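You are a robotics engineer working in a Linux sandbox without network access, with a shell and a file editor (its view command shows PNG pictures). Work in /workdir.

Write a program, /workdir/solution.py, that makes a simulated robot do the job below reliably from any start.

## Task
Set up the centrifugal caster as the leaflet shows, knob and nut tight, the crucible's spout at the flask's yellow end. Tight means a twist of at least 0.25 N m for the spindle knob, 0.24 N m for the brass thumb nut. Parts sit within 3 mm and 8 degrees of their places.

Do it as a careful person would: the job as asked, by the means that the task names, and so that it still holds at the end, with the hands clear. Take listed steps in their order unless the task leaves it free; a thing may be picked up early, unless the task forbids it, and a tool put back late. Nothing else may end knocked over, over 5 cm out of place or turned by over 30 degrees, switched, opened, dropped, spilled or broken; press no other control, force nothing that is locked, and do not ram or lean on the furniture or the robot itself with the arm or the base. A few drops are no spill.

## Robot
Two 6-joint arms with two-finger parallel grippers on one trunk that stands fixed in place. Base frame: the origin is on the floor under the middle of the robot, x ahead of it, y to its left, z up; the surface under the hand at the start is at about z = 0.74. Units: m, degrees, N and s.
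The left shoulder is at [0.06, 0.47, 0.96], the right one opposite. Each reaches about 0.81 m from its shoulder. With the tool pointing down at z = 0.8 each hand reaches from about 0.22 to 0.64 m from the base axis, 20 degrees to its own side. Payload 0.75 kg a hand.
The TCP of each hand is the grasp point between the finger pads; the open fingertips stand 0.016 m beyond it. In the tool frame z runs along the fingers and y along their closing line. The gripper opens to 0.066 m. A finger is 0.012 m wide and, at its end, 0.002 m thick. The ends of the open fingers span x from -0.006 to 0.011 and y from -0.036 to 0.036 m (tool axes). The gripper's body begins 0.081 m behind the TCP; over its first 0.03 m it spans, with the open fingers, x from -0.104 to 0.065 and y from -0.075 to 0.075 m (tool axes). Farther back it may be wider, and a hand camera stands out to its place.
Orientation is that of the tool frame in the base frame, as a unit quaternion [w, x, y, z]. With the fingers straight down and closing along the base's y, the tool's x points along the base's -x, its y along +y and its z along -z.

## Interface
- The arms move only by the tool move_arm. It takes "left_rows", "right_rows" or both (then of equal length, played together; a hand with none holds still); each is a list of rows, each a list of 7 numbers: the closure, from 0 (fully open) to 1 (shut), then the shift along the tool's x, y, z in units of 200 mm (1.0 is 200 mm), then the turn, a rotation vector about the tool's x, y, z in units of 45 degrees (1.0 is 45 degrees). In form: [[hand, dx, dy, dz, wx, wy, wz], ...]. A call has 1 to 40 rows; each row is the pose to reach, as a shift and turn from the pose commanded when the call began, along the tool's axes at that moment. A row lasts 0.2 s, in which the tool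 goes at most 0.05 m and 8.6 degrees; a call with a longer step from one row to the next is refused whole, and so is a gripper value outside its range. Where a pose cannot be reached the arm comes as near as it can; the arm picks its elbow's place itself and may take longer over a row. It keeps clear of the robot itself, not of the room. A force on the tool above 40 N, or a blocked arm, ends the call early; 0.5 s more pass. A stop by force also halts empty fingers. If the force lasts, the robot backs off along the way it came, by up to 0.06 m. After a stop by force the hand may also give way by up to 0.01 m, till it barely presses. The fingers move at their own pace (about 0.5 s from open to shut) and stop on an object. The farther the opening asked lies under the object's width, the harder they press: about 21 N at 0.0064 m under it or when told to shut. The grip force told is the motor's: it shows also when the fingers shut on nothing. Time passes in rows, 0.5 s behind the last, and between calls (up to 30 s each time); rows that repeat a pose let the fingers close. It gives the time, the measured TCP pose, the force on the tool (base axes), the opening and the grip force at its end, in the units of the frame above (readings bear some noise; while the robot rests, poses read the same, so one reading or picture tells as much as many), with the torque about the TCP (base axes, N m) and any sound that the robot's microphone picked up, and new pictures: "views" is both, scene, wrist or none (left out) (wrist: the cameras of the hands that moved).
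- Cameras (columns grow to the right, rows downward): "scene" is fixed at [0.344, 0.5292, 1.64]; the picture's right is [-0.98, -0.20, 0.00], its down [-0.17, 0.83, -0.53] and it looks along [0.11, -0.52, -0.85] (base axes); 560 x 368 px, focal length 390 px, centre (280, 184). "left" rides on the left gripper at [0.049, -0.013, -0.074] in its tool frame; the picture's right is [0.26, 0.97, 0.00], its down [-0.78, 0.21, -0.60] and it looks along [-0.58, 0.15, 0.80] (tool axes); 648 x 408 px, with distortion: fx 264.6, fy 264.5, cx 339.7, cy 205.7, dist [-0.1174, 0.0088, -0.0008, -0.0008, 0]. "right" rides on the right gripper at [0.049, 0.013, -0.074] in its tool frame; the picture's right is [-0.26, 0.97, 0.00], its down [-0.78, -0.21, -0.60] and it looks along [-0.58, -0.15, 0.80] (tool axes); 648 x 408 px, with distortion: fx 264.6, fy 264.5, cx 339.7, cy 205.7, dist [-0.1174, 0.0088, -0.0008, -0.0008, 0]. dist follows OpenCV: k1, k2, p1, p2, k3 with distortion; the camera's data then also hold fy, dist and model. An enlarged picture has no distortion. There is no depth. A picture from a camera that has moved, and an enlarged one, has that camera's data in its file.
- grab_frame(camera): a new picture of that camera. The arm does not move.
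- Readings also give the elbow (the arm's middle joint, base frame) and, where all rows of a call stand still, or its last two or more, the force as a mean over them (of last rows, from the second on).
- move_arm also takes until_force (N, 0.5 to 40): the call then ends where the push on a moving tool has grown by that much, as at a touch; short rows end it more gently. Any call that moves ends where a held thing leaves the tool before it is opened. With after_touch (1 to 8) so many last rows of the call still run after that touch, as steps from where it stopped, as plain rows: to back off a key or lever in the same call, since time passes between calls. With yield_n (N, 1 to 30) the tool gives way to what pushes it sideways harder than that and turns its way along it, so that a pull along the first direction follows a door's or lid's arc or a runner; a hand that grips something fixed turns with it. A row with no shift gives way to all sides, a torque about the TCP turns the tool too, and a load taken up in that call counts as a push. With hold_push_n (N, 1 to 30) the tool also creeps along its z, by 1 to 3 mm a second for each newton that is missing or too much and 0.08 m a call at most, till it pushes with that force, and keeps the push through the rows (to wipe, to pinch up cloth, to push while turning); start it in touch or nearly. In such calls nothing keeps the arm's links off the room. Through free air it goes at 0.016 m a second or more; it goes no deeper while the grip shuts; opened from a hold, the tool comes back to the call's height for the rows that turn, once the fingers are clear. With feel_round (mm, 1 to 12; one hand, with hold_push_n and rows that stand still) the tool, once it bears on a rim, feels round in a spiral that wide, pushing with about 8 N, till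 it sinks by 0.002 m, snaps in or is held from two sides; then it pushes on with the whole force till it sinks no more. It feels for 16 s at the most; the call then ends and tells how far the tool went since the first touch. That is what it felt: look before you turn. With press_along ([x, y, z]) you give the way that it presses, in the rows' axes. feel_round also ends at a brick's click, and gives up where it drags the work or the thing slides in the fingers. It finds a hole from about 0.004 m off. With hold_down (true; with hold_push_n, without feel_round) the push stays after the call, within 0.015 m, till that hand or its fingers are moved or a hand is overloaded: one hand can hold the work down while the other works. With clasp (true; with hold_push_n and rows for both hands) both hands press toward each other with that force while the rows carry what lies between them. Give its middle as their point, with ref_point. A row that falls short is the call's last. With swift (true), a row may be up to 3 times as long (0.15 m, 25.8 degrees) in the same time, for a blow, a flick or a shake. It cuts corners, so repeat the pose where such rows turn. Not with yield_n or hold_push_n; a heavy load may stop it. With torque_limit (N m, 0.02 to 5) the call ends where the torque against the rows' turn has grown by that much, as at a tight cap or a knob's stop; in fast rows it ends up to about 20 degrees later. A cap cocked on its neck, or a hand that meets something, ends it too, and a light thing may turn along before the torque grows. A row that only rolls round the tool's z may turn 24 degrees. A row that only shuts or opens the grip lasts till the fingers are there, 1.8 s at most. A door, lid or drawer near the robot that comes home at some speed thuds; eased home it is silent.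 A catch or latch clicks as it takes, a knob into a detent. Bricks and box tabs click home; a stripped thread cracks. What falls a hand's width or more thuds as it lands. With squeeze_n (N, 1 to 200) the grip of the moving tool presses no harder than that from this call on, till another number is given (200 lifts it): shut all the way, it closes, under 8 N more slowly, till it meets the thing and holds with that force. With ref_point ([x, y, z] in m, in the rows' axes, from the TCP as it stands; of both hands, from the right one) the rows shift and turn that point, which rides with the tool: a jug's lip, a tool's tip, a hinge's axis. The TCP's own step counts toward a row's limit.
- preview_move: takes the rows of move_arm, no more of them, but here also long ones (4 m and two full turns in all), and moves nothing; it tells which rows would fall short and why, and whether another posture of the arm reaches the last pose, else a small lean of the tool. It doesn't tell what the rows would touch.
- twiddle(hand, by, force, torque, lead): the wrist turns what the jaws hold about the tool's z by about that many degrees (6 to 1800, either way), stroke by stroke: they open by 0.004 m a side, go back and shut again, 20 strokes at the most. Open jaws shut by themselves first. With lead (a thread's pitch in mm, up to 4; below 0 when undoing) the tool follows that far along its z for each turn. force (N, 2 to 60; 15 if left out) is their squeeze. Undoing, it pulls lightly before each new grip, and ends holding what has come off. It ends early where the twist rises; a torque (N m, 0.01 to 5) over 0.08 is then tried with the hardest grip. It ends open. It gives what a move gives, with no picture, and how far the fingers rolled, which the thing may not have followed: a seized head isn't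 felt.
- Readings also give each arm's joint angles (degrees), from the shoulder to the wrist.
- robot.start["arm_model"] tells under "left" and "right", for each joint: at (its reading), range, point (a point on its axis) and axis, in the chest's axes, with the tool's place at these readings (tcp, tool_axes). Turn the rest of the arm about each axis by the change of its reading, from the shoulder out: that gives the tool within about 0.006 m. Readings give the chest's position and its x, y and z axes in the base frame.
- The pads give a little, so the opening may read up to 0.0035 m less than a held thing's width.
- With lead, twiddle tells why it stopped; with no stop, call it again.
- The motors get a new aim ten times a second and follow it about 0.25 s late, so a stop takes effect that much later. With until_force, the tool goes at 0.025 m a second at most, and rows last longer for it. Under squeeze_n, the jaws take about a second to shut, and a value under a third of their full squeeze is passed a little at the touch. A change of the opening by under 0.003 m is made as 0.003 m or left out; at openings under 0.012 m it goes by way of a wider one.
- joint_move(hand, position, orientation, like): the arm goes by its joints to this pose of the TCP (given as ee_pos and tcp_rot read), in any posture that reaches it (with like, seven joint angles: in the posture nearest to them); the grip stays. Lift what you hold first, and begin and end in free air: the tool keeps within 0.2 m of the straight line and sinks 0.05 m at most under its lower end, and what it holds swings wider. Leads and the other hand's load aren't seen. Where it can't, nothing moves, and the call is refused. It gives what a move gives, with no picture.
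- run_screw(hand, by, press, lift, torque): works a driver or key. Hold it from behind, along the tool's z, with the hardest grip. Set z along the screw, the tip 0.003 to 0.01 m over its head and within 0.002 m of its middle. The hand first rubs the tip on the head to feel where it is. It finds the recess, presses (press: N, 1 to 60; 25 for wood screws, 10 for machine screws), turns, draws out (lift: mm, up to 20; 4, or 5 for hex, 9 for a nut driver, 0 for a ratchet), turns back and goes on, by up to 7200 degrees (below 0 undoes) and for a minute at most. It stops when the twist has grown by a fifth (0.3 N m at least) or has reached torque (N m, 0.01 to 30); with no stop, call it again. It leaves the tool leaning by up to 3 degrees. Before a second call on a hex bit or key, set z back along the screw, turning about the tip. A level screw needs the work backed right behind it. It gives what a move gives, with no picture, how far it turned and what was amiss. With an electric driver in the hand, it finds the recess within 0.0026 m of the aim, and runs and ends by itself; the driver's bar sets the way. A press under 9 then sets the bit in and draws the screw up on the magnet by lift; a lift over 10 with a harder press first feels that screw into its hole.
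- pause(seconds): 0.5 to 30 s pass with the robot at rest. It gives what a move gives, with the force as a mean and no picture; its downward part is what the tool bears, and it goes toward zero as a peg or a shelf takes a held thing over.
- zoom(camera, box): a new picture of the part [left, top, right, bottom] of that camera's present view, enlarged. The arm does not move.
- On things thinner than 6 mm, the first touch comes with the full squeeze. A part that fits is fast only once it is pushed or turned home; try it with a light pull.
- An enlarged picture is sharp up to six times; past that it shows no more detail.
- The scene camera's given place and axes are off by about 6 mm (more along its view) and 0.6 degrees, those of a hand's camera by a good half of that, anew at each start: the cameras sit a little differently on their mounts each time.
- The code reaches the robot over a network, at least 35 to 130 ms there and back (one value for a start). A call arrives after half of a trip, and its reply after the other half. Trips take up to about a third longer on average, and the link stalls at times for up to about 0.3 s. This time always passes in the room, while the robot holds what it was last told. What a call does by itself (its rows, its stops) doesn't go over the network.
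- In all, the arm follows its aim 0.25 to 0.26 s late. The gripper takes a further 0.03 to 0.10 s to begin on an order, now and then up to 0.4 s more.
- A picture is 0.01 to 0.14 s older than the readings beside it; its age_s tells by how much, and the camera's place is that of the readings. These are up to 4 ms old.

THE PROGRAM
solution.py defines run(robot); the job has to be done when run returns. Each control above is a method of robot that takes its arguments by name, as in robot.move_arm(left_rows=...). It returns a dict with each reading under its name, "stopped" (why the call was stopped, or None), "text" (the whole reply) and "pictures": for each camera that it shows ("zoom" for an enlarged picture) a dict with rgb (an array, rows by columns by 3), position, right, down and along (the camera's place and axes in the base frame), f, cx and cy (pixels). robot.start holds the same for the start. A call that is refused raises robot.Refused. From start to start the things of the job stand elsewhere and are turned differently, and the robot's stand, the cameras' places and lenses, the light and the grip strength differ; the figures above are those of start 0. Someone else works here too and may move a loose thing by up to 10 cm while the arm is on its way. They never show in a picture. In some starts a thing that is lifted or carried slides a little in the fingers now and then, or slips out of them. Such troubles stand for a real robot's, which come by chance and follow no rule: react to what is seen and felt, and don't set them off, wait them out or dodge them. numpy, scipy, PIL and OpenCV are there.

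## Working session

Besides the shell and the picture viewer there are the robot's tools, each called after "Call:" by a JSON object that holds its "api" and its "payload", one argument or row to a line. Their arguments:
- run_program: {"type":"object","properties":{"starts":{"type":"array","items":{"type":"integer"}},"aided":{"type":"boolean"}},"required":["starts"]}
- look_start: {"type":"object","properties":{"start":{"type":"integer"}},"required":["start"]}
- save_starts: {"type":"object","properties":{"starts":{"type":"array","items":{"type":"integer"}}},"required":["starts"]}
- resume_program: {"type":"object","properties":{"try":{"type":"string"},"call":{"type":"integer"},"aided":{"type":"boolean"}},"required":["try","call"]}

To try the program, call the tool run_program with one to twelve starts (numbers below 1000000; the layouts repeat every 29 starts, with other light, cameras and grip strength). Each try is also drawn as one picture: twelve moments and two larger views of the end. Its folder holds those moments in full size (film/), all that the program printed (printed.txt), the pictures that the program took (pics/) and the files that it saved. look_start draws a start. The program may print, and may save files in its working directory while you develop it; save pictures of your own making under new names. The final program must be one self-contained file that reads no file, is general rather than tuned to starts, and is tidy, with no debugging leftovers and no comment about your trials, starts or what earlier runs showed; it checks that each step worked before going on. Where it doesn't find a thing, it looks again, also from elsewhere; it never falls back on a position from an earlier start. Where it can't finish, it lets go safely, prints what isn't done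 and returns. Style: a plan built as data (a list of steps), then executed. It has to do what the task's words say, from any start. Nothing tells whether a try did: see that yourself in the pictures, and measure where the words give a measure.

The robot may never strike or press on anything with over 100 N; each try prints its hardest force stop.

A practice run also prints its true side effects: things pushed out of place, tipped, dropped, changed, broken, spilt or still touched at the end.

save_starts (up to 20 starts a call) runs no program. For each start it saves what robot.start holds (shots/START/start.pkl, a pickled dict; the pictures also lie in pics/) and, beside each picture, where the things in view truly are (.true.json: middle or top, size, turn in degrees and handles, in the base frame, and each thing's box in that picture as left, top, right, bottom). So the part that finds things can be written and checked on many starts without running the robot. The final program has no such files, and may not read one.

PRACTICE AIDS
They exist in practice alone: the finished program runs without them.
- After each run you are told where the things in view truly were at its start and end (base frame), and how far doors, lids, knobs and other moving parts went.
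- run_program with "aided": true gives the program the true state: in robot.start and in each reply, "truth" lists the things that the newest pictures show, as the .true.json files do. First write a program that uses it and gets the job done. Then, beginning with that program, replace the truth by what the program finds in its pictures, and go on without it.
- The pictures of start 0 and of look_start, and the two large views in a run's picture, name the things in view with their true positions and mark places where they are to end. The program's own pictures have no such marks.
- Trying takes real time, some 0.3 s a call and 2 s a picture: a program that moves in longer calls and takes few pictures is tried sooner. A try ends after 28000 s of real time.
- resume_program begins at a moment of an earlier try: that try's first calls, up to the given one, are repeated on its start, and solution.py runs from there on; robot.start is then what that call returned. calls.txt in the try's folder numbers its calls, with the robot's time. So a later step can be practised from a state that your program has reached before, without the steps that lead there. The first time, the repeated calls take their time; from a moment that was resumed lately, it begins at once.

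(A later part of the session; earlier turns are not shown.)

```bash
cd /workdir && cat src/e_hand.py
```

```text
# ------------------------------------------------------------------ the robot's arms

UPPER_ARM, FOREARM, HAND, KINK = 0.3059, 0.3, 0.1997, 11.31 * DEG
JOINT_RANGE = np.array([[-170, -100, 28.5, -150, 10, -173], [170, 69.5, 170, 150, 124, 173]]) * DEG
FLANGE = np.array([[0, 0, 1.0], [0, 1, 0], [-1, 0, 0]])
DOWN = np.diag([-1.0, 1, -1])
WIDEST = 0.066
TRUNK_FRONT, TRUNK_TOP = 0.178, 0.847
SHOULDER_TORQUE, HEAVY = 12.0, 0.5
OUTERMOST = np.vstack([oblong(-15, 15, -75, 75, -81), oblong(0, 59, -25, 25, -80), oblong(-24, 24, -56, 56, -45),
                       oblong(-104, 30, -25, 25, -105), oblong(-30, 30, -25, 25, -150)]) * MM


class Trouble(Exception):
    """Something did not go as planned."""


def chain(shoulder, q):
    """The tool's pose at these joint angles, and a point on each joint's axis with that axis."""
    R0 = rz(q[0])
    elbow = shoulder + R0 @ ry(q[1] + KINK) @ UP * UPPER_ARM
    R2 = R0 @ ry(q[1] + q[2] - np.pi / 2)
    wrist = elbow + R2[:, 0] * FOREARM
    R4 = R2 @ rx(q[3]) @ ry(q[4])
    T = pose(wrist + R4[:, 0] * HAND, R4 @ rx(q[5]) @ FLANGE)
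    return T, [shoulder, shoulder, elbow, wrist, wrist, wrist], [UP, R0[:, 1], R0[:, 1], R2[:, 0], R4[:, 1], R4[:, 0]]


def jacobian(shoulder, q):
    """How the tool shifts and turns, in its own axes, with each joint."""
    T, points, axes = chain(shoulder, q)
    return np.c_[np.cross(axes, T[:3, 3] - points) @ T[:3, :3], axes @ T[:3, :3]].T


def wrist_of(T):
    return T[:3, 3] - HAND * T[:3, 2]


def joints_for(shoulder, T):
    w = wrist_of(T) - shoulder
    d = np.clip(norm(w), 0.05, UPPER_ARM + FOREARM - 1e-4)
    waist = np.arctan2(w[1], w[0])
    lift = np.arctan2(norm(w[:2]), w[2]) - np.arccos((UPPER_ARM ** 2 + d * d - FOREARM ** 2) / (2 * UPPER_ARM * d))
    bend = np.pi - np.arccos((UPPER_ARM ** 2 + FOREARM ** 2 - d * d) / (2 * UPPER_ARM * FOREARM))
    M = (rz(waist) @ ry(lift + bend - np.pi / 2)).T @ T[:3, :3] @ FLANGE.T
    return np.array([waist, lift - KINK, bend + KINK, np.arctan2(M[1, 0], -M[2, 0]),
                     np.arccos(np.clip(M[0, 0], -1, 1)), np.arctan2(M[0, 1], M[0, 2])])


def tool_turn(heading=0.0, lean=0.0, cant=0.0):
    """Fingers down, then leaned so that they point toward a heading, and canted to one side."""
    return rz(heading) @ rx(cant) @ ry(-lean) @ DOWN


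class Errors:
    """What the pictures have told about the readings: offsets of the six joints and a shift in the
    room, as a Gaussian process over the posture, the load and the time."""

    def __init__(self):
        self.states, self.slopes, self.values, self.noises = np.zeros((0, 8)), [], [], []
        self.weights = np.zeros((0, 9))
        self.count = 0

    @staticmethod
    def kernel(a, b):
        apart = a[:, None] - b
        near = np.exp(-0.5 * (norm(apart[..., :6])[..., None] / (20 * DEG)) ** 2)
        lately = 0.6 ** abs(apart[..., 7:])
        load = (a[:, None, 6:7] * b[:, 6:7]) * np.array([0, 1, 1, 0.5, 0.5, 0])
        joints = 3 ** 2 + 1.2 ** 2 * np.exp(-0.5 * (apart[..., :6] / (35 * DEG)) ** 2) + 0.2 ** 2 * near + 4 * load
        shift = np.array([15, 15, 3]) ** 2 + 0.7 ** 2 * near + 0.5 ** 2 * lately
        return np.concatenate([(joints + 0.1 ** 2 * lately) * DEG ** 2, shift * MM ** 2], -1)

    def at(self, q, load):
        return (self.kernel(np.r_[q, load, self.count][None], self.states)[0] * self.weights).sum(0)

    def learn(self, q, load, slope, value, noise):
        self.count += 1
        self.states = np.vstack([self.states, np.r_[q, load, self.count]])[-60:]
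        self.slopes, self.values, self.noises = (
            (old + [new])[-60:] for old, new in ((self.slopes, slope), (self.values, value), (self.noises, noise)))
        J, n = np.array(self.slopes), len(self.states)
        K = np.einsum("aik,abk,bjk->aibj", J, self.kernel(self.states, self.states), J, optimize=True)
        K[np.arange(n), :, np.arange(n)] += self.noises
        solved = np.linalg.solve(K.reshape(6 * n, 6 * n), np.ravel(self.values))
        self.weights = np.einsum("aik,ai->ak", J, solved.reshape(n, 6))


class Hand:
    """An arm with its gripper and camera. Poses given to it and taken from it are true ones."""

    def __init__(self, robot, side):
        self.robot, self.side = robot, side
        self.sign = 1 if side == "left" else -1
        self.shoulder = np.array([0.06, 0.47 * self.sign, 0.96])
        self.flip = np.array([-self.sign, 1, 1, -self.sign, 1, -self.sign])
        self.errors, self.held, self.grasp, self.load, self.opening = Errors(), None, None, 0.0, WIDEST
        self.extra_sag, self.extra_rub, self.strength = np.zeros(6), np.zeros(6), SHOULDER_TORQUE
        self.read(robot.start)
        self.aim, self.aim_known = self.q, False
        self.lens = robot.start["pictures"][side]
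        self.told_mount = self.mount = inv(self.read_pose(self.q)) @ camera_pose(self.lens)
        self.view, self.offset_sums = Picture(self.lens, self.mount), 0.1 * np.eye(6, 7)
        self.home = pose((0.28, 0.42 * self.sign, 1.06), DOWN)

    def read_pose(self, q):
        return chain(self.shoulder, q)[0]

    def true_pose(self, q):
        error = self.errors.at(q, self.load)
        return pose(error[6:]) @ self.read_pose(q + error[:6])

    def readings_for(self, T):
        q = joints_for(self.shoulder, T)
        for _ in range(3):
            error = self.errors.at(q, self.load)
            q = joints_for(self.shoulder, pose(-error[6:]) @ T) - error[:6]
        return q

    @property
    def T(self):
        return self.true_pose(self.q)

    def read(self, reply):
        self.reply = reply
        self.gap = reply[self.side + "_finger_gap"]
        self.q = np.delete(reply[self.side + "_joint angles"], 2) * DEG * self.flip
        turned = Rotation.from_quat(np.roll(reply[self.side + "_tcp_rot"], -1)).as_matrix()
        self.sharpen(pose(reply[self.side + "_ee_pos"], turned), 0.04 * DEG)

    def read_camera(self, camera):
        """Take in the camera's given place, less its steady offsets from the tool's readings."""
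        read, seen = self.read_pose(self.q), camera @ inv(self.told_mount)
        slope = np.c_[read[:3, :3], np.eye(3)]
        self.offset_sums += slope.T @ np.c_[slope, (seen - read)[:3, 3]]
        offsets = np.linalg.solve(self.offset_sums[:, :6], self.offset_sums[:, 6])
        self.sharpen(pose(-slope @ offsets) @ seen, 0.1 * DEG)

    def sharpen(self, T, doubt):
        """Bring the joint readings into line with a reading of the tool's pose."""
        weights = 1 / slack(0.12, 0.12, 0.06, 0.06)
        J = jacobian(self.shoulder, self.q) * weights[:, None]
        miss = between(self.read_pose(self.q), T) * weights
        self.q = self.q + np.linalg.solve(J.T @ J + np.eye(6) / doubt ** 2, J.T @ miss)

    def learn(self, T, covariance):
        """Take in that a picture shows the tool at T."""
        error = self.errors.at(self.q, self.load)
        for _ in range(2):
            guess = pose(error[6:]) @ self.read_pose(self.q + error[:6])
            slope = np.c_[jacobian(self.shoulder, self.q + error[:6]), np.r_[guess[:3, :3].T, np.zeros((3, 3))]]
            miss = between(guess, T)
            value = miss + slope @ error
            spread = np.r_[[(2 * DEG) ** 2] * 6, [(5 * MM) ** 2] * 3][:, None] * slope.T
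            error = error + spread @ np.linalg.solve(slope @ spread + covariance, miss)
        self.errors.learn(self.q, self.load, slope, value, covariance)

    def lag(self, q, way):
        """How far the soft joints stay from their aim when they come from below (1) or above (-1)."""
        T, points, axes = chain(self.shoulder, q)
        sinks = -np.cross(axes, T[:3, 3] - points)[:, 2]
        out = norm((points[3] - self.shoulder)[:2])
        sag = sinks * (np.array([0, 0, 0.8, 2.2, 2.0, 0]) + self.load * np.array([0, 2.1, 3.5, 9, 9, 0]))
        sag[1] += 3.1 * out
        rub = np.array([0.14, 0.55 + 0.47 * sag[1], 0.45, 0.15, 0.2, 0.2])
        return (sag - way * rub) * DEG + self.extra_sag - way * self.extra_rub

    def send(self, aims, openings=None, **options):
        """Play these joint aims, one a row."""
        rows, last = [], self.aim
        for aim, opening in zip(aims, openings or [self.opening] * len(aims)):
            x = between(self.read_pose(last), self.read_pose(aim))
            count = int(max(norm(x[:3]) / 0.047, norm(x[3:]) / (8.2 * DEG))) + 1
            rows += [(last + (aim - last) * k / count, opening) for k in range(1, count + 1)]
            last = aim
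        for first in range(0, len(rows), 40):
            part, origin = rows[first:first + 40], self.read_pose(self.aim)
            options[self.side + "_rows"] = [
                np.r_[1 - opening / WIDEST, between(origin, self.read_pose(aim)) / slack(200, 200, 45, 45)].tolist()
                for aim, opening in part]
            self.read(self.robot.move_arm(**options))
            self.aim, self.opening = part[-1]
            if self.reply["stopped"] or "out of reach" in self.reply["text"]:
                self.aim, self.aim_known = self.q, False
            if self.reply["stopped"]:
                raise Trouble(f"the {self.side} arm stopped: {self.reply['stopped']}")

    def jump(self, q):
        """Go by the joints, after which the motors' aim is known exactly."""
        T = self.read_pose(q)
        self.read(self.robot.joint_move(
            hand=self.side, position=T[:3, 3].tolist(), like=np.insert(q * self.flip / DEG, 2, 0).tolist(),
            orientation=np.roll(Rotation.from_matrix(T[:3, :3]).as_quat(), 1).tolist()))
        self.aim, self.aim_known = q, True

    def renew_aim(self):
        if not self.aim_known:
            self.jump(np.clip(self.q - self.lag(self.q, 0), *JOINT_RANGE))

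    def leads(self, path):
        """The aims that lead the joints through these readings, and the way that each goes last."""
        way, aims = np.zeros(6), []
        for last, q in zip([self.q] + path, path):
            way = np.clip(way + (q - last) / (0.08 * DEG), -1, 1)
            aims.append(np.clip(q - self.lag(q, way), *JOINT_RANGE))
        return aims, way

    def follow(self, poses, free=True):
        """Go through these poses, one a row, and ease off so that the joints stay where they are.
        In free air a share of the miss is allowed for from then on."""
        poses = [T if self.reaches(T) else self.eased(T) for T in poses]
        path = [self.readings_for(T) for T in poses]
        aims, way = self.leads(path)
        self.send(aims + [aims[-1], np.clip(path[-1] - self.lag(path[-1], 0), *JOINT_RANGE)])
        if free:
            self.aim_known &= abs(self.q - path[-1])[[0, 3, 4, 5]].max() < 1.6 * DEG
            if norm(self.T[:3, 3] - poses[-1][:3, 3]) > 0.015:
                self.aim_known, self.extra_sag, self.extra_rub = False, np.zeros(6), np.zeros(6)
                raise Trouble(f"the {self.side} hand was held up")
            miss = 0.25 * np.clip(self.q - path[-1], -0.6 * DEG, 0.6 * DEG) * self.aim_known
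            miss[1] *= way[1] > 0 or self.lifts(self.q, self.load)
            self.extra_sag += miss
            self.extra_rub[1] -= miss[1] * way[1]
            self.renew_aim()

    def line(self, T, pace=0.02):
        """Poses from here to T, with the wrist on a straight line."""
        start = self.T
        x = between(start, T)
        count = int(max(norm(x[:3]) / pace, norm(x[3:]) / (6 * DEG))) + 1
        return [pose(wrist_of(start) * (1 - t) + wrist_of(T) * t, start[:3, :3] @ turn(x[3:] * t)) @ pose(UP * HAND)
                for t in np.arange(1, count + 1) / count]

    def go(self, T, across=5 * MM, height=6 * MM, pace=0.02, tries=5):
        """Go straight to T and correct till the tool is within these distances of it, aiming beyond it where
        friction keeps the tool too high or too low."""
        beyond = 0.0
        for attempt in range(tries):
            goal = self.eased(T)
            miss = self.T[:3, 3] - goal[:3, 3]
            if norm(miss[:2]) < across and abs(miss[2]) < height and norm(between(self.T, goal)[3:]) < 1.2 * DEG:
                break
            beyond -= 0.5 * np.clip(miss[2], -3 * MM, 3 * MM) * (attempt > 1)
            self.follow(self.line(raised(goal, beyond), pace))

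    def rub(self, T, point, radius, press):
        """Go to T and aim `press` lower, sweeping a point of the tool to and fro in one direction after another.
        The shoulder presses; under a heavy load, which would take it too far, the elbow does."""
        heavy = self.load > HEAVY
        q = self.readings_for(raised(self.eased(raised(T, -press), heavy), 0 if heavy else press))
        true, points, axes = chain(self.shoulder, q + self.errors.at(q, self.load)[:6])
        lever = np.cross(axes, apply(true, point) - points).T
        t = np.arange(1, 39)[:, None]
        sweeps = radius * np.sin(t * np.pi / 4) * np.c_[np.cos(t * np.pi / 38), np.sin(t * np.pi / 38), 0 * t]
        rolls = radius / 0.17 * np.sin(t * np.pi / 2.6)
        wiggle = np.c_[0 * t, 0 * t, np.linalg.solve(lever[:, 2:5], (sweeps - rolls * lever[:, 5]).T).T, rolls]
        aim = q - self.lag(q, np.eye(6)[2 if heavy else 1])
        aim[1] -= 0 if heavy else press / lever[2, 1]
        self.send(list(np.clip(self.aim + np.minimum(t / 6, 1) * (aim + wiggle - self.aim), *JOINT_RANGE)) + [aim])

    def effort(self, q, load):
        """The share of its strength that the shoulder needs to lift the arm with a load."""
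        T, points, _ = chain(self.shoulder, q)
        out = ([points[2], points[3], T[:3, 3]] - self.shoulder) @ rz(q[0])[:, 0]
        return out @ (9.5, 8.0, 3.5 + 9.81 * load) / self.strength

    def lifts(self, q, load):
        return self.effort(q, load) < 0.96

    def reaches(self, T):
        _, lift, bend, *_ = self.readings_for(T)
        return lift < JOINT_RANGE[1, 1] and bend > JOINT_RANGE[0, 2] + 1.5 * DEG

    def gets_to(self, T):
        """Whether the way to T spares the shoulder a lift that is beyond it with what it holds now."""
        return self.lifts(self.q, self.load) or not self.held or \
            self.readings_for(raised(T, self.T[2, 3] - T[2, 3] - 0.03))[1] > self.q[1]

    def tipped(self, T, pivot, angle):
        """T, tipped about a point away from the shoulder."""
        return pose(pivot, turn(unit(np.cross(UP, wrist_of(T) - self.shoulder)) * angle)) @ pose(-pivot) @ T

    def eased(self, T, shoulder_rests=False):
        """T, tipped about the held part or the fingertips as far as it takes to reach it and to spare the
        shoulder a lift that is beyond it."""
        pivot, angles = (T @ self.held.T if self.held else T)[:3, 3], np.arange(-15, 5) * DEG
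        _, lift, bend, *_ = np.transpose([self.readings_for(self.tipped(T, pivot, angle)) for angle in angles])
        resting, farthest = np.interp([self.q[1], JOINT_RANGE[1, 1] - DEG], np.maximum.accumulate(lift), angles)
        straightest = np.interp(-JOINT_RANGE[0, 2] - 2.5 * DEG, -bend, angles)
        wanted = resting if shoulder_rests or resting > 0 and not self.lifts(self.q, self.load) else 0.0
        return self.tipped(T, pivot, min(wanted, farthest, straightest))

    def rise(self, height, pace=0.02):
        self.follow(self.line(self.eased(raised(self.T, height)), pace), free=False)

    def grip(self, opening):
        if opening != self.opening:
            self.send([self.aim], [opening])

    def holds(self):
        return self.gap > max(self.grasp.width - 6 * MM, 0.5 * MM)

    def empty(self):
        self.held.T, self.held.held = self.T @ self.held.T, False
        self.held, self.load = None, 0.0

    def strain(self, T, load=0.0, lifting=False):
        """How awkward a pose is; infinite where it is out of reach or the load cannot be lifted from it."""
        if norm(wrist_of(T) - self.shoulder) > 0.63:
            return np.inf
        q = self.readings_for(T)
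        if (q < JOINT_RANGE[0] + 3 * DEG).any() or (q > JOINT_RANGE[1] - np.array([3, 1, 3, 3, 3, 3]) * DEG).any():
            return np.inf
        room, effort = self.trunk_room(q), self.effort(q, load)
        if room < 4 * MM or lifting and effort > 0.965:
            return np.inf
        q = q / DEG
        nearness = np.maximum(0, [q[1] - 66.5, (60 - q[2]) / 18, abs(q[3]) / 70, (40 - q[4]) / 20, abs(q[5]) / 130,
                                  2 - room / 0.008])
        return nearness @ nearness + (25 if lifting else 8) * max(0, effort - 0.88)

    def trunk_room(self, q):
        x, _, z = apply(self.read_pose(q), OUTERMOST).T
        return np.maximum(x - TRUNK_FRONT, z - TRUNK_TOP).min()

    def calibrate(self):
        """Find where the camera sits from where it shows the open fingers."""
        self.grip(WIDEST)
        jaws, here = self.jaws(), np.eye(4)
        picture = self.picture(oblong(0, 0, -0.036, 0.036, 0.01), 0.012)
        snap(picture, here, jaws, [pose(self.mount[:3, 2] * d * MM) for d in range(-15, 16, 3)], (), 0.012)
        for reach in (25, 10):
            fit([picture], here, slack(), {jaws: slack(5, 5, 0.07, 0.07)}, reach=reach)
        if jaws.support > 0.65:
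            self.view.mount = self.mount = inv(jaws.T) @ self.mount
        return jaws.support > 0.65

    def jaws(self):
        return Body("jaws", np.eye(4), True, jaws_shape(round(self.gap / MM, 1)))

    def picture(self, points=None, margin=0.0):
        """A picture of the whole view, or enlarged so that it holds these points of the tool frame."""
        if points is None:
            data = self.robot.grab_frame(camera=self.side)["pictures"][self.side]
        else:
            X = apply(inv(self.mount), points)
            X = np.concatenate([X + (a, b, 0) for a in (-margin, margin) for b in (-margin, margin)])
            flat = np.clip(X[:, :2] / np.maximum(X[:, 2:], 0.01), (-1.5, -1), (1.5, 1))
            r2, (k1, k2) = (flat ** 2).sum(1, keepdims=True), self.lens["dist"][:2]
            uv = flat * (1 + k1 * r2 + k2 * r2 ** 2) * self.lens["f"] + (self.lens["cx"], self.lens["cy"])
            whole = np.array(self.lens["rgb"].shape[1::-1])
            size = whole * np.clip((np.ptp(uv, axis=0) / whole).max(), 1 / 6, 0.9)
            corner = np.clip((uv.min(0) + uv.max(0) - size) / 2, 0, whole - size)
            box = np.r_[corner, corner + size].astype(int).tolist()
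            data = self.robot.zoom(camera=self.side, box=box)["pictures"]["zoom"]
        self.read_camera(camera_pose(data))
        return Picture(data, self.mount)
```

```bash
cd /workdir && cat src/f_find.py src/g_place.py
```

```text
# ------------------------------------------------------------------ finding things on the bench

CELL = 2.5 * MM
GRID = np.stack(np.meshgrid(np.arange(0.1, 0.85, CELL), np.arange(-0.65, 0.65, CELL), indexing="ij"), -1)
TINT = np.array([[1 / 3, 1 / 3, 1 / 3], [1, -1, 0], [0, 1, -1]], np.float32)


def flattened(T, z=BENCH):
    return pose((T[0, 3], T[1, 3], z), rz(yaw_of(T)))


def covered(picture, carrier, bodies):
    """The pixels that these bodies take up, and a little more."""
    mask = np.zeros(picture.rgb.shape[:2], np.uint8)
    for body in bodies:
        for solid in body.shape.solids:
            corners = apply(in_camera(picture, carrier, body), solid.corners)
            if corners[:, 2].max() > 0.02:
                cv2.fillConvexPoly(mask, cv2.convexHull(picture.project(corners).astype(np.int32)), 1)
    return cv2.dilate(mask, np.ones((5, 5), np.uint8)) > 0


def likeness(tints, tint):
    leeway = np.array([0.28, 0.05 + 0.25 * abs(tint[1]), 0.05 + 0.25 * abs(tint[2])], np.float32)
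    return np.exp(-0.5 * (((tints - np.float32(tint)) / leeway) ** 2).sum(-1))


class PlanView:
    """A picture laid out on the bench as tints, without what the `known` bodies take up."""

    def __init__(self, picture, carrier, known):
        camera = carrier @ picture.mount
        self.eye = camera[:3, 3]
        points = apply(inv(camera), np.dstack([GRID, np.full(GRID.shape[:2], BENCH)]))
        uv = picture.project(points).astype(np.float32)
        free = cv2.remap(np.uint8(~covered(picture, carrier, known)), uv, None, cv2.INTER_NEAREST) > 0
        self.seen = free & picture.shows(uv) & (norm(GRID - self.eye[:2]) < 1.5 * (self.eye[2] - BENCH))
        tints = cv2.remap(picture.tone, uv, None, cv2.INTER_LINEAR) @ TINT.T
        plain = self.seen & (norm(tints[..., 1:]) < 0.15) & (tints[..., 0] > 4.4)
        self.bench = np.median(tints[plain], 0) if plain.any() else np.float32([5, 0, 0])
        self.tints = (tints - self.bench) * self.seen[..., None]
        around = cv2.medianBlur(np.uint8((self.tints[..., 0] * 100 + 128).clip(0, 255)), 41) / 100 - 1.28
        self.odd = 1 - np.exp(-((self.tints[..., 0] - around) / 0.1) ** 2 - (norm(self.tints[..., 1:]) / 0.1) ** 2)

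    def guesses(self, kind, most=4):
        """For each patch that has the tint and size of this kind, the poses that would explain it."""
        middle, (length, width) = np.array(kind.patch[:3]) * MM, np.array(kind.patch[3:]) * MM
        nearer = 1 - middle[2] / (self.eye[2] - BENCH)
        like = np.float32(likeness(self.tints, kind.tint) * self.odd - 0.25) * self.seen
        count = int(np.ceil((120 if length > 0.2 else 36) / kind.symmetry))
        yaws = np.arange(count) * 2 * np.pi / kind.symmetry / count
        half = int((np.hypot(length, width) / 2 + 0.02) / CELL / nearer)
        cells = np.stack(np.mgrid[-half:half + 1, -half:half + 1], -1) * CELL * nearer
        scores = []
        for yaw in yaws:
            out = (abs(cells @ rz(yaw)[:2, :2]) - (length / 2, width / 2)).max(-1)
            inner, ring = out <= 0, (out > 3 * MM) & (out < 14 * MM)
            scores.append(cv2.filter2D(like, -1, np.float32(inner / inner.sum() - ring / ring.sum())))
        best = np.max(scores, 0)
        for _ in range(most):
            cell = np.unravel_index(best.argmax(), best.shape)
            if best[cell] < 0.15:
                return
            spot = np.r_[self.eye[:2] + (GRID[cell] - self.eye[:2]) * nearer, BENCH + middle[2]]
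            yield [pose(spot, rz(yaw)) @ pose(-middle) for yaw, score in zip(yaws, scores)
                   if score[cell] > 0.75 * best[cell]]
            best[norm(GRID - GRID[cell]) < 0.02 + width / 2] = 0


def snap(picture, carrier, body, poses, screens, reach):
    """Give the body the best of these poses, shifted by up to `reach` onto the picture's edges."""
    best, camera = (-1.0, poses[0]), carrier @ picture.mount
    for T in poses:
        body.T = T
        points, uv, normal = outline(picture, carrier, body, screens, 120)
        if len(points) > 15:
            scale = picture.f / np.median(apply(in_camera(picture, carrier, body), points)[:, 2])
            shift, score = best_shift(picture, uv, normal, reach * scale, max(1, round(1.4 * MM * scale)))
            axes = picture.mount if body.held else camera
            if score > best[0]:
                best = score, pose(axes[:3, :2] @ shift / scale) @ body.T
    body.T = best[1]
    return best[0]


def settle(picture, carrier, body, groups, screens, reach):
    """Fit a body as it is, then from the best of each group of poses, till it fits well; keep the best."""
    results = []
    for poses in [None] + groups:
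        if poses:
            snap(picture, carrier, body, poses, screens, reach)
        for span in (20, 8):
            fit([picture], carrier, slack(), {body: slack(2, 2, 3, 3 * (body.kind.symmetry < ROUND))}, screens, span)
        results.append((body.support * in_sight(picture, carrier, body, screens), body.T))
        if results[-1][0] > 0.75:
            break
    body.support, body.T = max(results, key=itemgetter(0))


def slide_along(picture, carrier, body, screens, reach):
    """Shift a long body along itself till its marks lie on the picture's edges."""
    marks = Body(body.name, body.T, shape=body.shape.marks)
    snap(picture, carrier, marks, [body.T @ pose((x, 0, 0)) for x in np.arange(-reach, reach, 3 * MM)], screens, 2 * MM)
    body.T = marks.T


def marks_support(picture, carrier, body, screens):
    """How much of what tells a part's ends apart is in the picture; not a number where that is hidden."""
    marks = Body(body.name, body.T, shape=body.shape.marks)
    fit([picture], carrier, slack(), {marks: slack(0.5, 0.5)}, [other for other in screens if other is not body], 4)
    return marks.support if marks.seen > 12 else np.nan


def share_seen(picture, carrier, body, screens):
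    eye = inv(in_camera(picture, carrier, body))[:3, 3]
    facing = body.shape.facing(eye)[:, :3]
    whole = (~body.shape.hides(eye, facing, -0.15 * MM)).sum()
    return len(outline(picture, carrier, body, screens, len(facing))[0]) / max(whole, 1)


def in_sight(picture, carrier, body, screens, share=0.3):
    """Whether enough of a part shows to measure it; of the long arm a stretch will do."""
    return body.name == "arm" or share_seen(picture, carrier, body, screens) > share


def pin_contrast(picture, hand, T):
    """How uneven the picture is on the hub where a base at T would have its drive pin."""
    pin, hub, spindle = (covered(picture, hand.T, [Body("pin", T, shape=add_pin(Shape(), *sizes))])
                         for sizes in ((24, 0, 3.5, 62, 71), (0, 0, 32, 60.7, 62), (0, 0, 7.5, 62, 102)))
    tones = picture.blurred(1.0).mean(2)[pin & hub & ~spindle & ~covered(picture, hand.T, [hand.jaws()])]
    return tones.std() + 0.01 if len(tones) > 0.3 * pin.sum() else np.nan


def leaflet_in(pictures, camera, base):
    """The upright sheet behind the base whose outline the pictures show best: its score and pose."""
    maps = np.max([picture.edge_maps(1) for picture in pictures], 0)
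    corners = np.array([(0, -210, 3), (0, 210, 3), (132, 210, 265), (132, -210, 265)]) * MM
    sides = np.linspace(corners, np.roll(corners, -1, 0), 20, axis=1)
    spots = base.T[:3, 3] + np.mgrid[0.07:0.36:0.005, -0.3:0.3:0.005, 0:1].reshape(3, -1).T
    results = []
    for yaw in np.arange(-30, 31, 1.5) * DEG:
        uv = pictures[-1].project(apply(inv(camera), spots[:, None, None] + sides @ rz(yaw).T))
        du, dv = np.moveaxis(uv[:, :, -1:] - uv[:, :, :1], -1, 0)
        shown = pictures[-1].shows(uv)
        u, v = np.moveaxis((uv + 0.5).astype(int) * shown[..., None], -1, 0)
        scores = (maps[np.round(np.arctan2(du, -dv) * 8 / np.pi).astype(int) % 8, v, u] * shown).mean((1, 2))
        results.append((scores.max(), pose(spots[scores.argmax()], rz(yaw))))
    return max(results, key=itemgetter(0))


# ------------------------------------------------------------------ what is where

FLASK_ON_REST = 6 * MM
VIEWS = [(0.36, 0.10), (0.22, 0.12), (0.47, 0.15), (0.52, 0.30), (0.36, 0.32), (0.22, 0.33),
         (0.29, 0.02), (0.42, 0.23), (0.29, 0.22), (0.56, 0.42), (0.42, 0.45)]


def resting_height(body):
    return BENCH + FLASK_ON_REST * (body.name == "flask")


class Workplace:
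    """The two hands and all that they have seen."""

    def __init__(self, robot):
        self.robot, self.hands = robot, [Hand(robot, side) for side in ("left", "right")]
        self.base, self.rotor, self.rest, self.leaflet, self.loose = None, None, None, None, []
        self.lost, self.obstacles, self.misgrasps = [], [], Counter()

    def things(self):
        return [body for body in [self.base, self.rotor, self.rest, self.leaflet] + self.loose + self.obstacles
                if body and not body.held]

    def screens(self, hand):
        return [hand.jaws()] + [body for body in [hand.held] + self.things() if body and body not in self.obstacles]

    def miss(self, part, hand):
        """Take in that a part is no longer where it was thought to be."""
        if part.held:
            hand.empty()
        self.loose.remove(part)
        self.lost.append(part)

    # -------------------------------------------------------------- moving clear of things

    def gap_around(self, T, shape, skip=None, far=0.02):
        """The room between a shape at T and the things."""
        skin = apply(T, shape.skin)
        low, high = skin.min(0), skin.max(0)
        for thing in self.things():
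            theirs, their_low, their_high = thing.extent()
            if thing is not skip and max(*(low - their_high), *(their_low - high)) < far:
                far = thing.shape.distance(apply(inv(thing.T), skin), far)
                far = shape.distance(apply(inv(T), theirs), far)
        return far

    def headroom(self, points):
        """The room over the bench and over low things that may stand beside the parts."""
        return (points[:, 2] - BENCH - 0.045 * (abs(points[:, 1] - self.base.T[1, 3]) > 0.41)).min()

    def clearance(self, hand, T, opening, skip=None):
        """The room around the fingers, and around the rest of the gripper and the forearm."""
        fingers = self.gap_around(T, jaws_shape(round(opening / MM)), skip)
        q = joints_for(hand.shoulder, T)
        forearm = self.gap_around(pose(wrist_of(T), rz(q[0]) @ ry(q[1] + q[2] - np.pi / 2)), FOREARM_SHAPE)
        return fingers, min(self.gap_around(T, GRIPPER, skip), forearm, self.headroom(apply(T, GRIPPER.skin)))

    def crossing(self, hand, start, goal):
        """Poses from one to the other that are in reach, turning either way round, or None."""
        spin = Rotation.from_matrix(goal[:3, :3] @ start[:3, :3].T).as_quat()
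        short = wrap(2 * np.arctan2(spin[2], spin[3]))
        for angle in (short, short - np.copysign(2 * np.pi, short)):
            rest = rotvec((rz(angle) @ start[:3, :3]).T @ goal[:3, :3])
            count = int(max(norm(wrist_of(goal) - wrist_of(start)) / 0.03, (abs(angle) + norm(rest)) / (6 * DEG))) + 2
            poses = [pose(wrist_of(start) * (1 - t) + wrist_of(goal) * t, rz(angle * t) @ start[:3, :3] @ turn(rest * t))
                     @ pose(UP * HAND) for t in np.linspace(0, 1, count)]
            path = np.array([hand.readings_for(T) for T in poses])
            if (abs(np.clip(path, *JOINT_RANGE) - path)[1:, 3:] == 0).all() and abs(np.diff(path, axis=0)).max() < 1:
                return poses
        if not hand.held:
            first, last = hand.readings_for(start), hand.readings_for(goal)
            return [hand.true_pose(q) for q in np.linspace(first, last, int(abs(last - first).max() / (5 * DEG)) + 2)]

    def passes(self, hand, T, room):
        jaws = jaws_shape(round(hand.gap / MM))
        if min(*self.clearance(hand, T, hand.gap), self.headroom(apply(T, jaws.corners))) < room \
                or hand.trunk_room(hand.readings_for(T)) < 4 * MM:
            return False
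        if not hand.held:
            return True
        skin = apply(T @ hand.held.T, hand.held.shape.skin)
        return min(self.gap_around(T @ hand.held.T, hand.held.shape), self.headroom(skin),
                   np.maximum(skin[:, 0] - TRUNK_FRONT, skin[:, 2] - TRUNK_TOP).min() + 0.01) >= room

    def travel(self, hand, goal):
        """Up, across at the lowest height that clears everything, and down to the goal."""
        for other in self.hands:
            if other is not hand and goal is not hand.home and norm((other.T - other.home)[:3, 3]) > 0.06:
                self.travel(other, other.home)
        start = hand.T
        for height in np.arange(min(start[2, 3], goal[2, 3]), 1.12, 0.02):
            ends = [raised(T, max(0, height - T[2, 3])) for T in (start, goal)]
            poses = self.crossing(hand, *ends)
            if poses and (not self.base or all(self.passes(hand, T, 0.016) for T in poses)):
                down = np.linspace(ends[1][2, 3] - goal[2, 3], 0, int((ends[1][2, 3] - goal[2, 3]) / 0.02) + 2)
                if hand.held:
                    hand.follow(hand.line(ends[0]))
                hand.follow(hand.line(ends[0], 0.03) + poses + [raised(goal, dz) for dz in down])
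                return
        raise Trouble(f"the {hand.side} hand has no clear way")

    # -------------------------------------------------------------- looking

    def measure(self, hand, picture, free, reach, start=None):
        """Fit the bodies and the hand's pose to a picture; keep the result if the first body fits."""
        bodies, before = list(free), {body: body.T for body in free}
        carrier, covariance = fit([picture], hand.T, slack(8, 8, 2.5, 2.5), free, self.screens(hand), reach, start)
        first = bodies[0]
        if first in self.loose and first.kind.symmetry == 1:
            wrong = first.support < 0.48 or marks_support(picture, carrier, first, self.screens(hand)) < 0.42
        else:
            wrong = first.support < (0.55 if first in self.loose else 0.5)
        if wrong or first.seen < 40:
            for body in bodies:
                body.T = before[body]
            return False
        hand.learn(carrier, 6 * covariance[:6, :6] + np.diag(slack(0.1, 0.1, 0.05, 0.05) ** 2))
        change = covariance[6:, :6] @ np.linalg.solve(covariance[:6, :6], between(carrier, hand.T))
        for body, x in zip(bodies, change.reshape(-1, 6)):
            body.T = body.T @ step(x)
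        return True

    def look(self, hand, free, doubt, focus=None):
        """Look closely at the first of these bodies, which may seem off by `doubt`, and at what is held."""
        target = next(iter(free))
        focus = apply(target.T, target.shape.corners) if focus is None else focus
        points = apply(inv(hand.T), focus)
        if hand.held:
            near = apply(hand.held.T, hand.held.shape.skin)
            points = np.vstack([points, near[norm(near) < 0.07]])
        picture = hand.picture(points, doubt + 3 * MM)
        if hand.held:
            self.find_held(hand, picture)
        expected, middle = target.T, focus.mean(0)
        ray = middle - (hand.T @ hand.mount)[:3, 3]
        start = None
        if doubt > 3 * MM:
            spins = (0,) if target.kind.symmetry == ROUND or doubt < 8 * MM else (-4 * DEG, 0, 4 * DEG)
            depths = np.linspace(-doubt, doubt, 2 * int(doubt / norm(ray) * 25) + 3) * 0.7
            snap(picture, hand.T, target, [pose(middle + unit(ray) * depth, rz(spin)) @ pose(-middle) @ expected
                                           for depth, spin in product(depths, spins)], self.screens(hand), doubt)
            if target.name == "arm" and target in self.loose:
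                slide_along(picture, hand.T, target, self.screens(hand), doubt)
            start, target.T = expected @ inv(target.T) @ hand.T, expected
        depths = apply(in_camera(picture, hand.T, target), outline(picture, hand.T, target, most=100)[0])[:, 2]
        return self.measure(hand, picture, free, 3.5 * MM * picture.f / np.median([*depths, norm(ray)]), start)

    def find_held(self, hand, picture):
        """Measure how the part sits in the fingers, where it may have slid or swung."""
        part, screens = hand.held, self.screens(hand)
        if not hand.holds():
            raise Trouble(f"the {part.name} is not in the fingers")
        if not in_sight(picture, hand.T, part, screens, 0.35):
            return
        before, swings = part.T, [(0,), (-6, -3, 3, 6), (-24, -18, -12), (12, 18, 24)]
        settle(picture, hand.T, part, [[pose(PAD, ry(a * DEG)) @ pose(-PAD) @ before for a in group] for group in swings],
               screens, 8 * MM)
        if part.support < 0.4:
            part.T = before
            raise Trouble(f"the {part.name} does not show in the fingers")

    def sight(self, hand, part, doubt):
        """Look closely at a part that lies on the bench, or at the stretch of it near the fingers."""
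        skin = apply(part.T, part.shape.skin)
        away = norm(skin - hand.T[:3, 3])
        free = {part: slack(15, 0.2, 0.1, 8 * (part.kind.symmetry < ROUND))}
        return self.look(hand, free, doubt, skin[away < np.hypot(away.min(), 0.08)])

    # -------------------------------------------------------------- searching

    def search(self, hand, picture, name):
        """The thing of this name that the picture shows and a closer look confirms, or None."""
        screens, kind, found = self.screens(hand), KINDS[name], []
        view = PlanView(picture, hand.T, [body for body in screens if body is not self.rest])
        if self.base:
            view.seen &= (abs(GRID - self.base.T[:2, 3] + (0.1, 0)) < (0.38, 0.45)).all(-1)
        for poses in view.guesses(kind, 8):
            body = Body(name, poses[0])
            score = snap(picture, hand.T, body, [raised(T, resting_height(body) - BENCH) for T in poses], screens, 0.01)
            if score > (0.25 if kind.tint == GREEN else 0.42) and share_seen(picture, hand.T, body, screens) > 0.6:
                found.append((score, body))
        for _, body in sorted(found, key=lambda guess: -guess[0])[:3]:
            close = hand.picture(apply(inv(hand.T) @ body.T, body.shape.corners), 0.012)
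            if self.confirm(hand, close, body, screens, view.bench):
                return body, close
        return None, None

    def confirm(self, hand, picture, body, screens, bench):
        """Whether the body, as it is or turned to look much alike, has the picture's edges and its own tint."""
        marked, results = body.kind.symmetry == 1 and body.name != "base", []
        alike = body.shape.end_for_end if marked else pose(R=rz(np.pi / 2))
        for guess in [body.T, body.T @ alike][:1 + (body.kind.symmetry <= 2)]:
            snap(picture, hand.T, body, [guess @ pose(R=rz(a * DEG)) for a in (-6, -3, -1.5, 0, 1.5, 3, 6)],
                 screens, 0.012)
            if body.name == "arm":
                fit([picture], hand.T, slack(), {body: slack(8, 8, 1, 4)}, screens, 14)
                slide_along(picture, hand.T, body, screens, 0.08)
            for reach in (14, 7):
                fit([picture], hand.T, slack(), {body: slack(8, 8, 3, 4)}, screens, reach)
            marks = np.nan_to_num(marks_support(picture, hand.T, body, screens)) if marked else 1
            results.append((marks, body.support, body.T))
        marks, body.support, body.T = max(results, key=lambda result: result[0] + result[1])
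        x, y, z, length, width = np.array(body.kind.patch) * MM
        spots = [(x + a * length, y + b * width, z) for a, b in product(np.linspace(-0.42, 0.42, 8), repeat=2)]
        uv = picture.project(apply(in_camera(picture, hand.T, body), spots))
        u, v = uv[picture.shows(uv)].astype(int).T
        tinted = (likeness(picture.tone[v, u] @ TINT.T - bench, body.kind.tint) > 0.2).sum() > 0.25 * len(spots)
        lies = abs(body.T[2, 3] - resting_height(body)) < (0.025 if self.base else 0.07) and tilt_of(body.T) < 12 * DEG
        return marks > 0.5 and body.support > (0.45 if body.name == "arm" else 0.6) and tinted and lies

    def views(self, near=None):
        """The hands' places for a look at the bench; those that show the point `near` come first."""
        views = [(hand, pose((x, y * hand.sign, 1.02), DOWN)) for some in (VIEWS[:3], VIEWS[3:6], VIEWS[6:])
                 for hand in self.hands for x, y in some]
        return views if near is None else sorted(views, key=lambda view: norm(view[1][:2, 3] + (0.08, 0) - near[:2]))

    def pictures(self, views):
        """Go to one view after another and give the hand with its picture."""
        for hand, view in views:
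            hand.grip(WIDEST)
            self.travel(hand, view)
            if hand.mount is not hand.told_mount or hand.calibrate():
                yield hand, hand.picture()

    def find_base(self):
        """Find the caster's base, and set the readings of both hands right by it."""
        for finder, picture in self.pictures(self.views()):
            rough, _ = self.search(finder, picture, "base")
            if rough and all(self.orient(hand, rough.T[:3, 3]) for hand in
                             sorted(self.hands, key=lambda hand: norm(hand.shoulder - rough.T[:3, 3]))):
                return
            self.base = None
        raise Trouble("the caster's base is not to be seen")

    def orient(self, hand, spot):
        """Look at the base from the hand's own side. The first hand to see it fixes its pose."""
        heading = np.arctan2(*(spot - hand.shoulder)[1::-1])
        views = [(hand, pose((*spot[:2], 0.98), rz(heading + aside * DEG)) @ pose((-back, 0, 0), tool_turn(0, 0.4)))
                 for back, aside in ((0.08, 0), (0.1, 15), (0.1, -15), (0.13, 0), (0.16, 0), (0.2, 0))]
        for _, picture in self.pictures(view for view in views if hand.strain(view[1]) < np.inf):
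            known, self.base = self.base, None
            seen, close = self.search(hand, picture, "base")
            self.base = known or seen and self.base_with_pin(hand, seen.T)
            if seen and self.base:
                ends = round(wrap(yaw_of(self.base.T) - yaw_of(seen.T)) / np.pi)
                start = self.base.T @ inv(seen.T @ pose(R=rz(ends * np.pi))) @ hand.T
                if self.measure(hand, close, {self.base: slack()}, 6, start):
                    return True
            self.base = known
        return False

    def base_with_pin(self, hand, T):
        """The base seen at T, put level on the bench and turned the way that its drive pin shows, or None."""
        ends = [T, T @ pose(R=rz(np.pi))]
        hub = hand.picture(apply(inv(hand.T) @ T, circle(36, 66) * MM))
        contrasts = np.array([pin_contrast(hub, hand, end) for end in ends])
        if not contrasts.max() > 2 * contrasts.min():
            return None
        T = ends[contrasts.argmax()]
        level = flattened(T) @ inv(T) @ hand.T
        return Body("base", flattened(pose(wrist_of(hand.T) - wrist_of(level)) @ T))

    def survey(self, names, near=None):
        """Look from one place after another till these things are found. Gives what is still missing."""
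        names = list(names)
        for hand, picture in self.pictures(self.views(near) if names else ()):
            if share_seen(picture, hand.T, self.base, self.screens(hand)) > 0.5:
                self.look(hand, {self.base: slack()}, 0.015)
            for name in list(names):
                body, _ = self.search(hand, picture, name)
                if body and self.take_in(body, (hand.T @ hand.mount)[:3, 3]):
                    names.remove(name)
            if not names:
                break
        return names

    def take_in(self, body, eye):
        """Put a part that an eye has seen on the bench, unless a known thing is there."""
        ray = body.T[:3, 3] - eye
        body.T = pose(eye + ray * (resting_height(body) - eye[2]) / ray[2], rz(yaw_of(body.T)))
        if self.gap_around(body.T, body.shape, self.rest) < -5 * MM or \
                any(norm((body.T - other.T)[:3, 3]) < 0.02 for other in self.loose):
            return False
        self.loose.append(body)
        if body.name == "flask" and not self.rest:
            self.rest = Body("rest", flattened(body.T), shape=FLASK_REST)
        return True

    def find_leaflet(self):
        """Find the leaflet's stand with the scene camera, which the known things set right."""
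        scene = self.robot.start["pictures"]["scene"]
        camera, pictures = camera_pose(scene), [Picture(scene)]
        for hand in self.hands:
            self.travel(hand, hand.home)
            picture = Picture(self.robot.grab_frame(camera="scene")["pictures"]["scene"])
            _, uv, normal = map(np.vstack, zip(*[outline(picture, camera, body, (), 80) for body in self.things()]))
            picture.centre = picture.centre + best_shift(picture, uv, normal, 16, 1)[0]
            pictures.append(picture)
        score, T = leaflet_in(pictures, camera, self.base)
        if score < 0.25:
            raise Trouble("the leaflet is not to be seen")
        self.leaflet = Body("leaflet", T, shape=LEAFLET)
```

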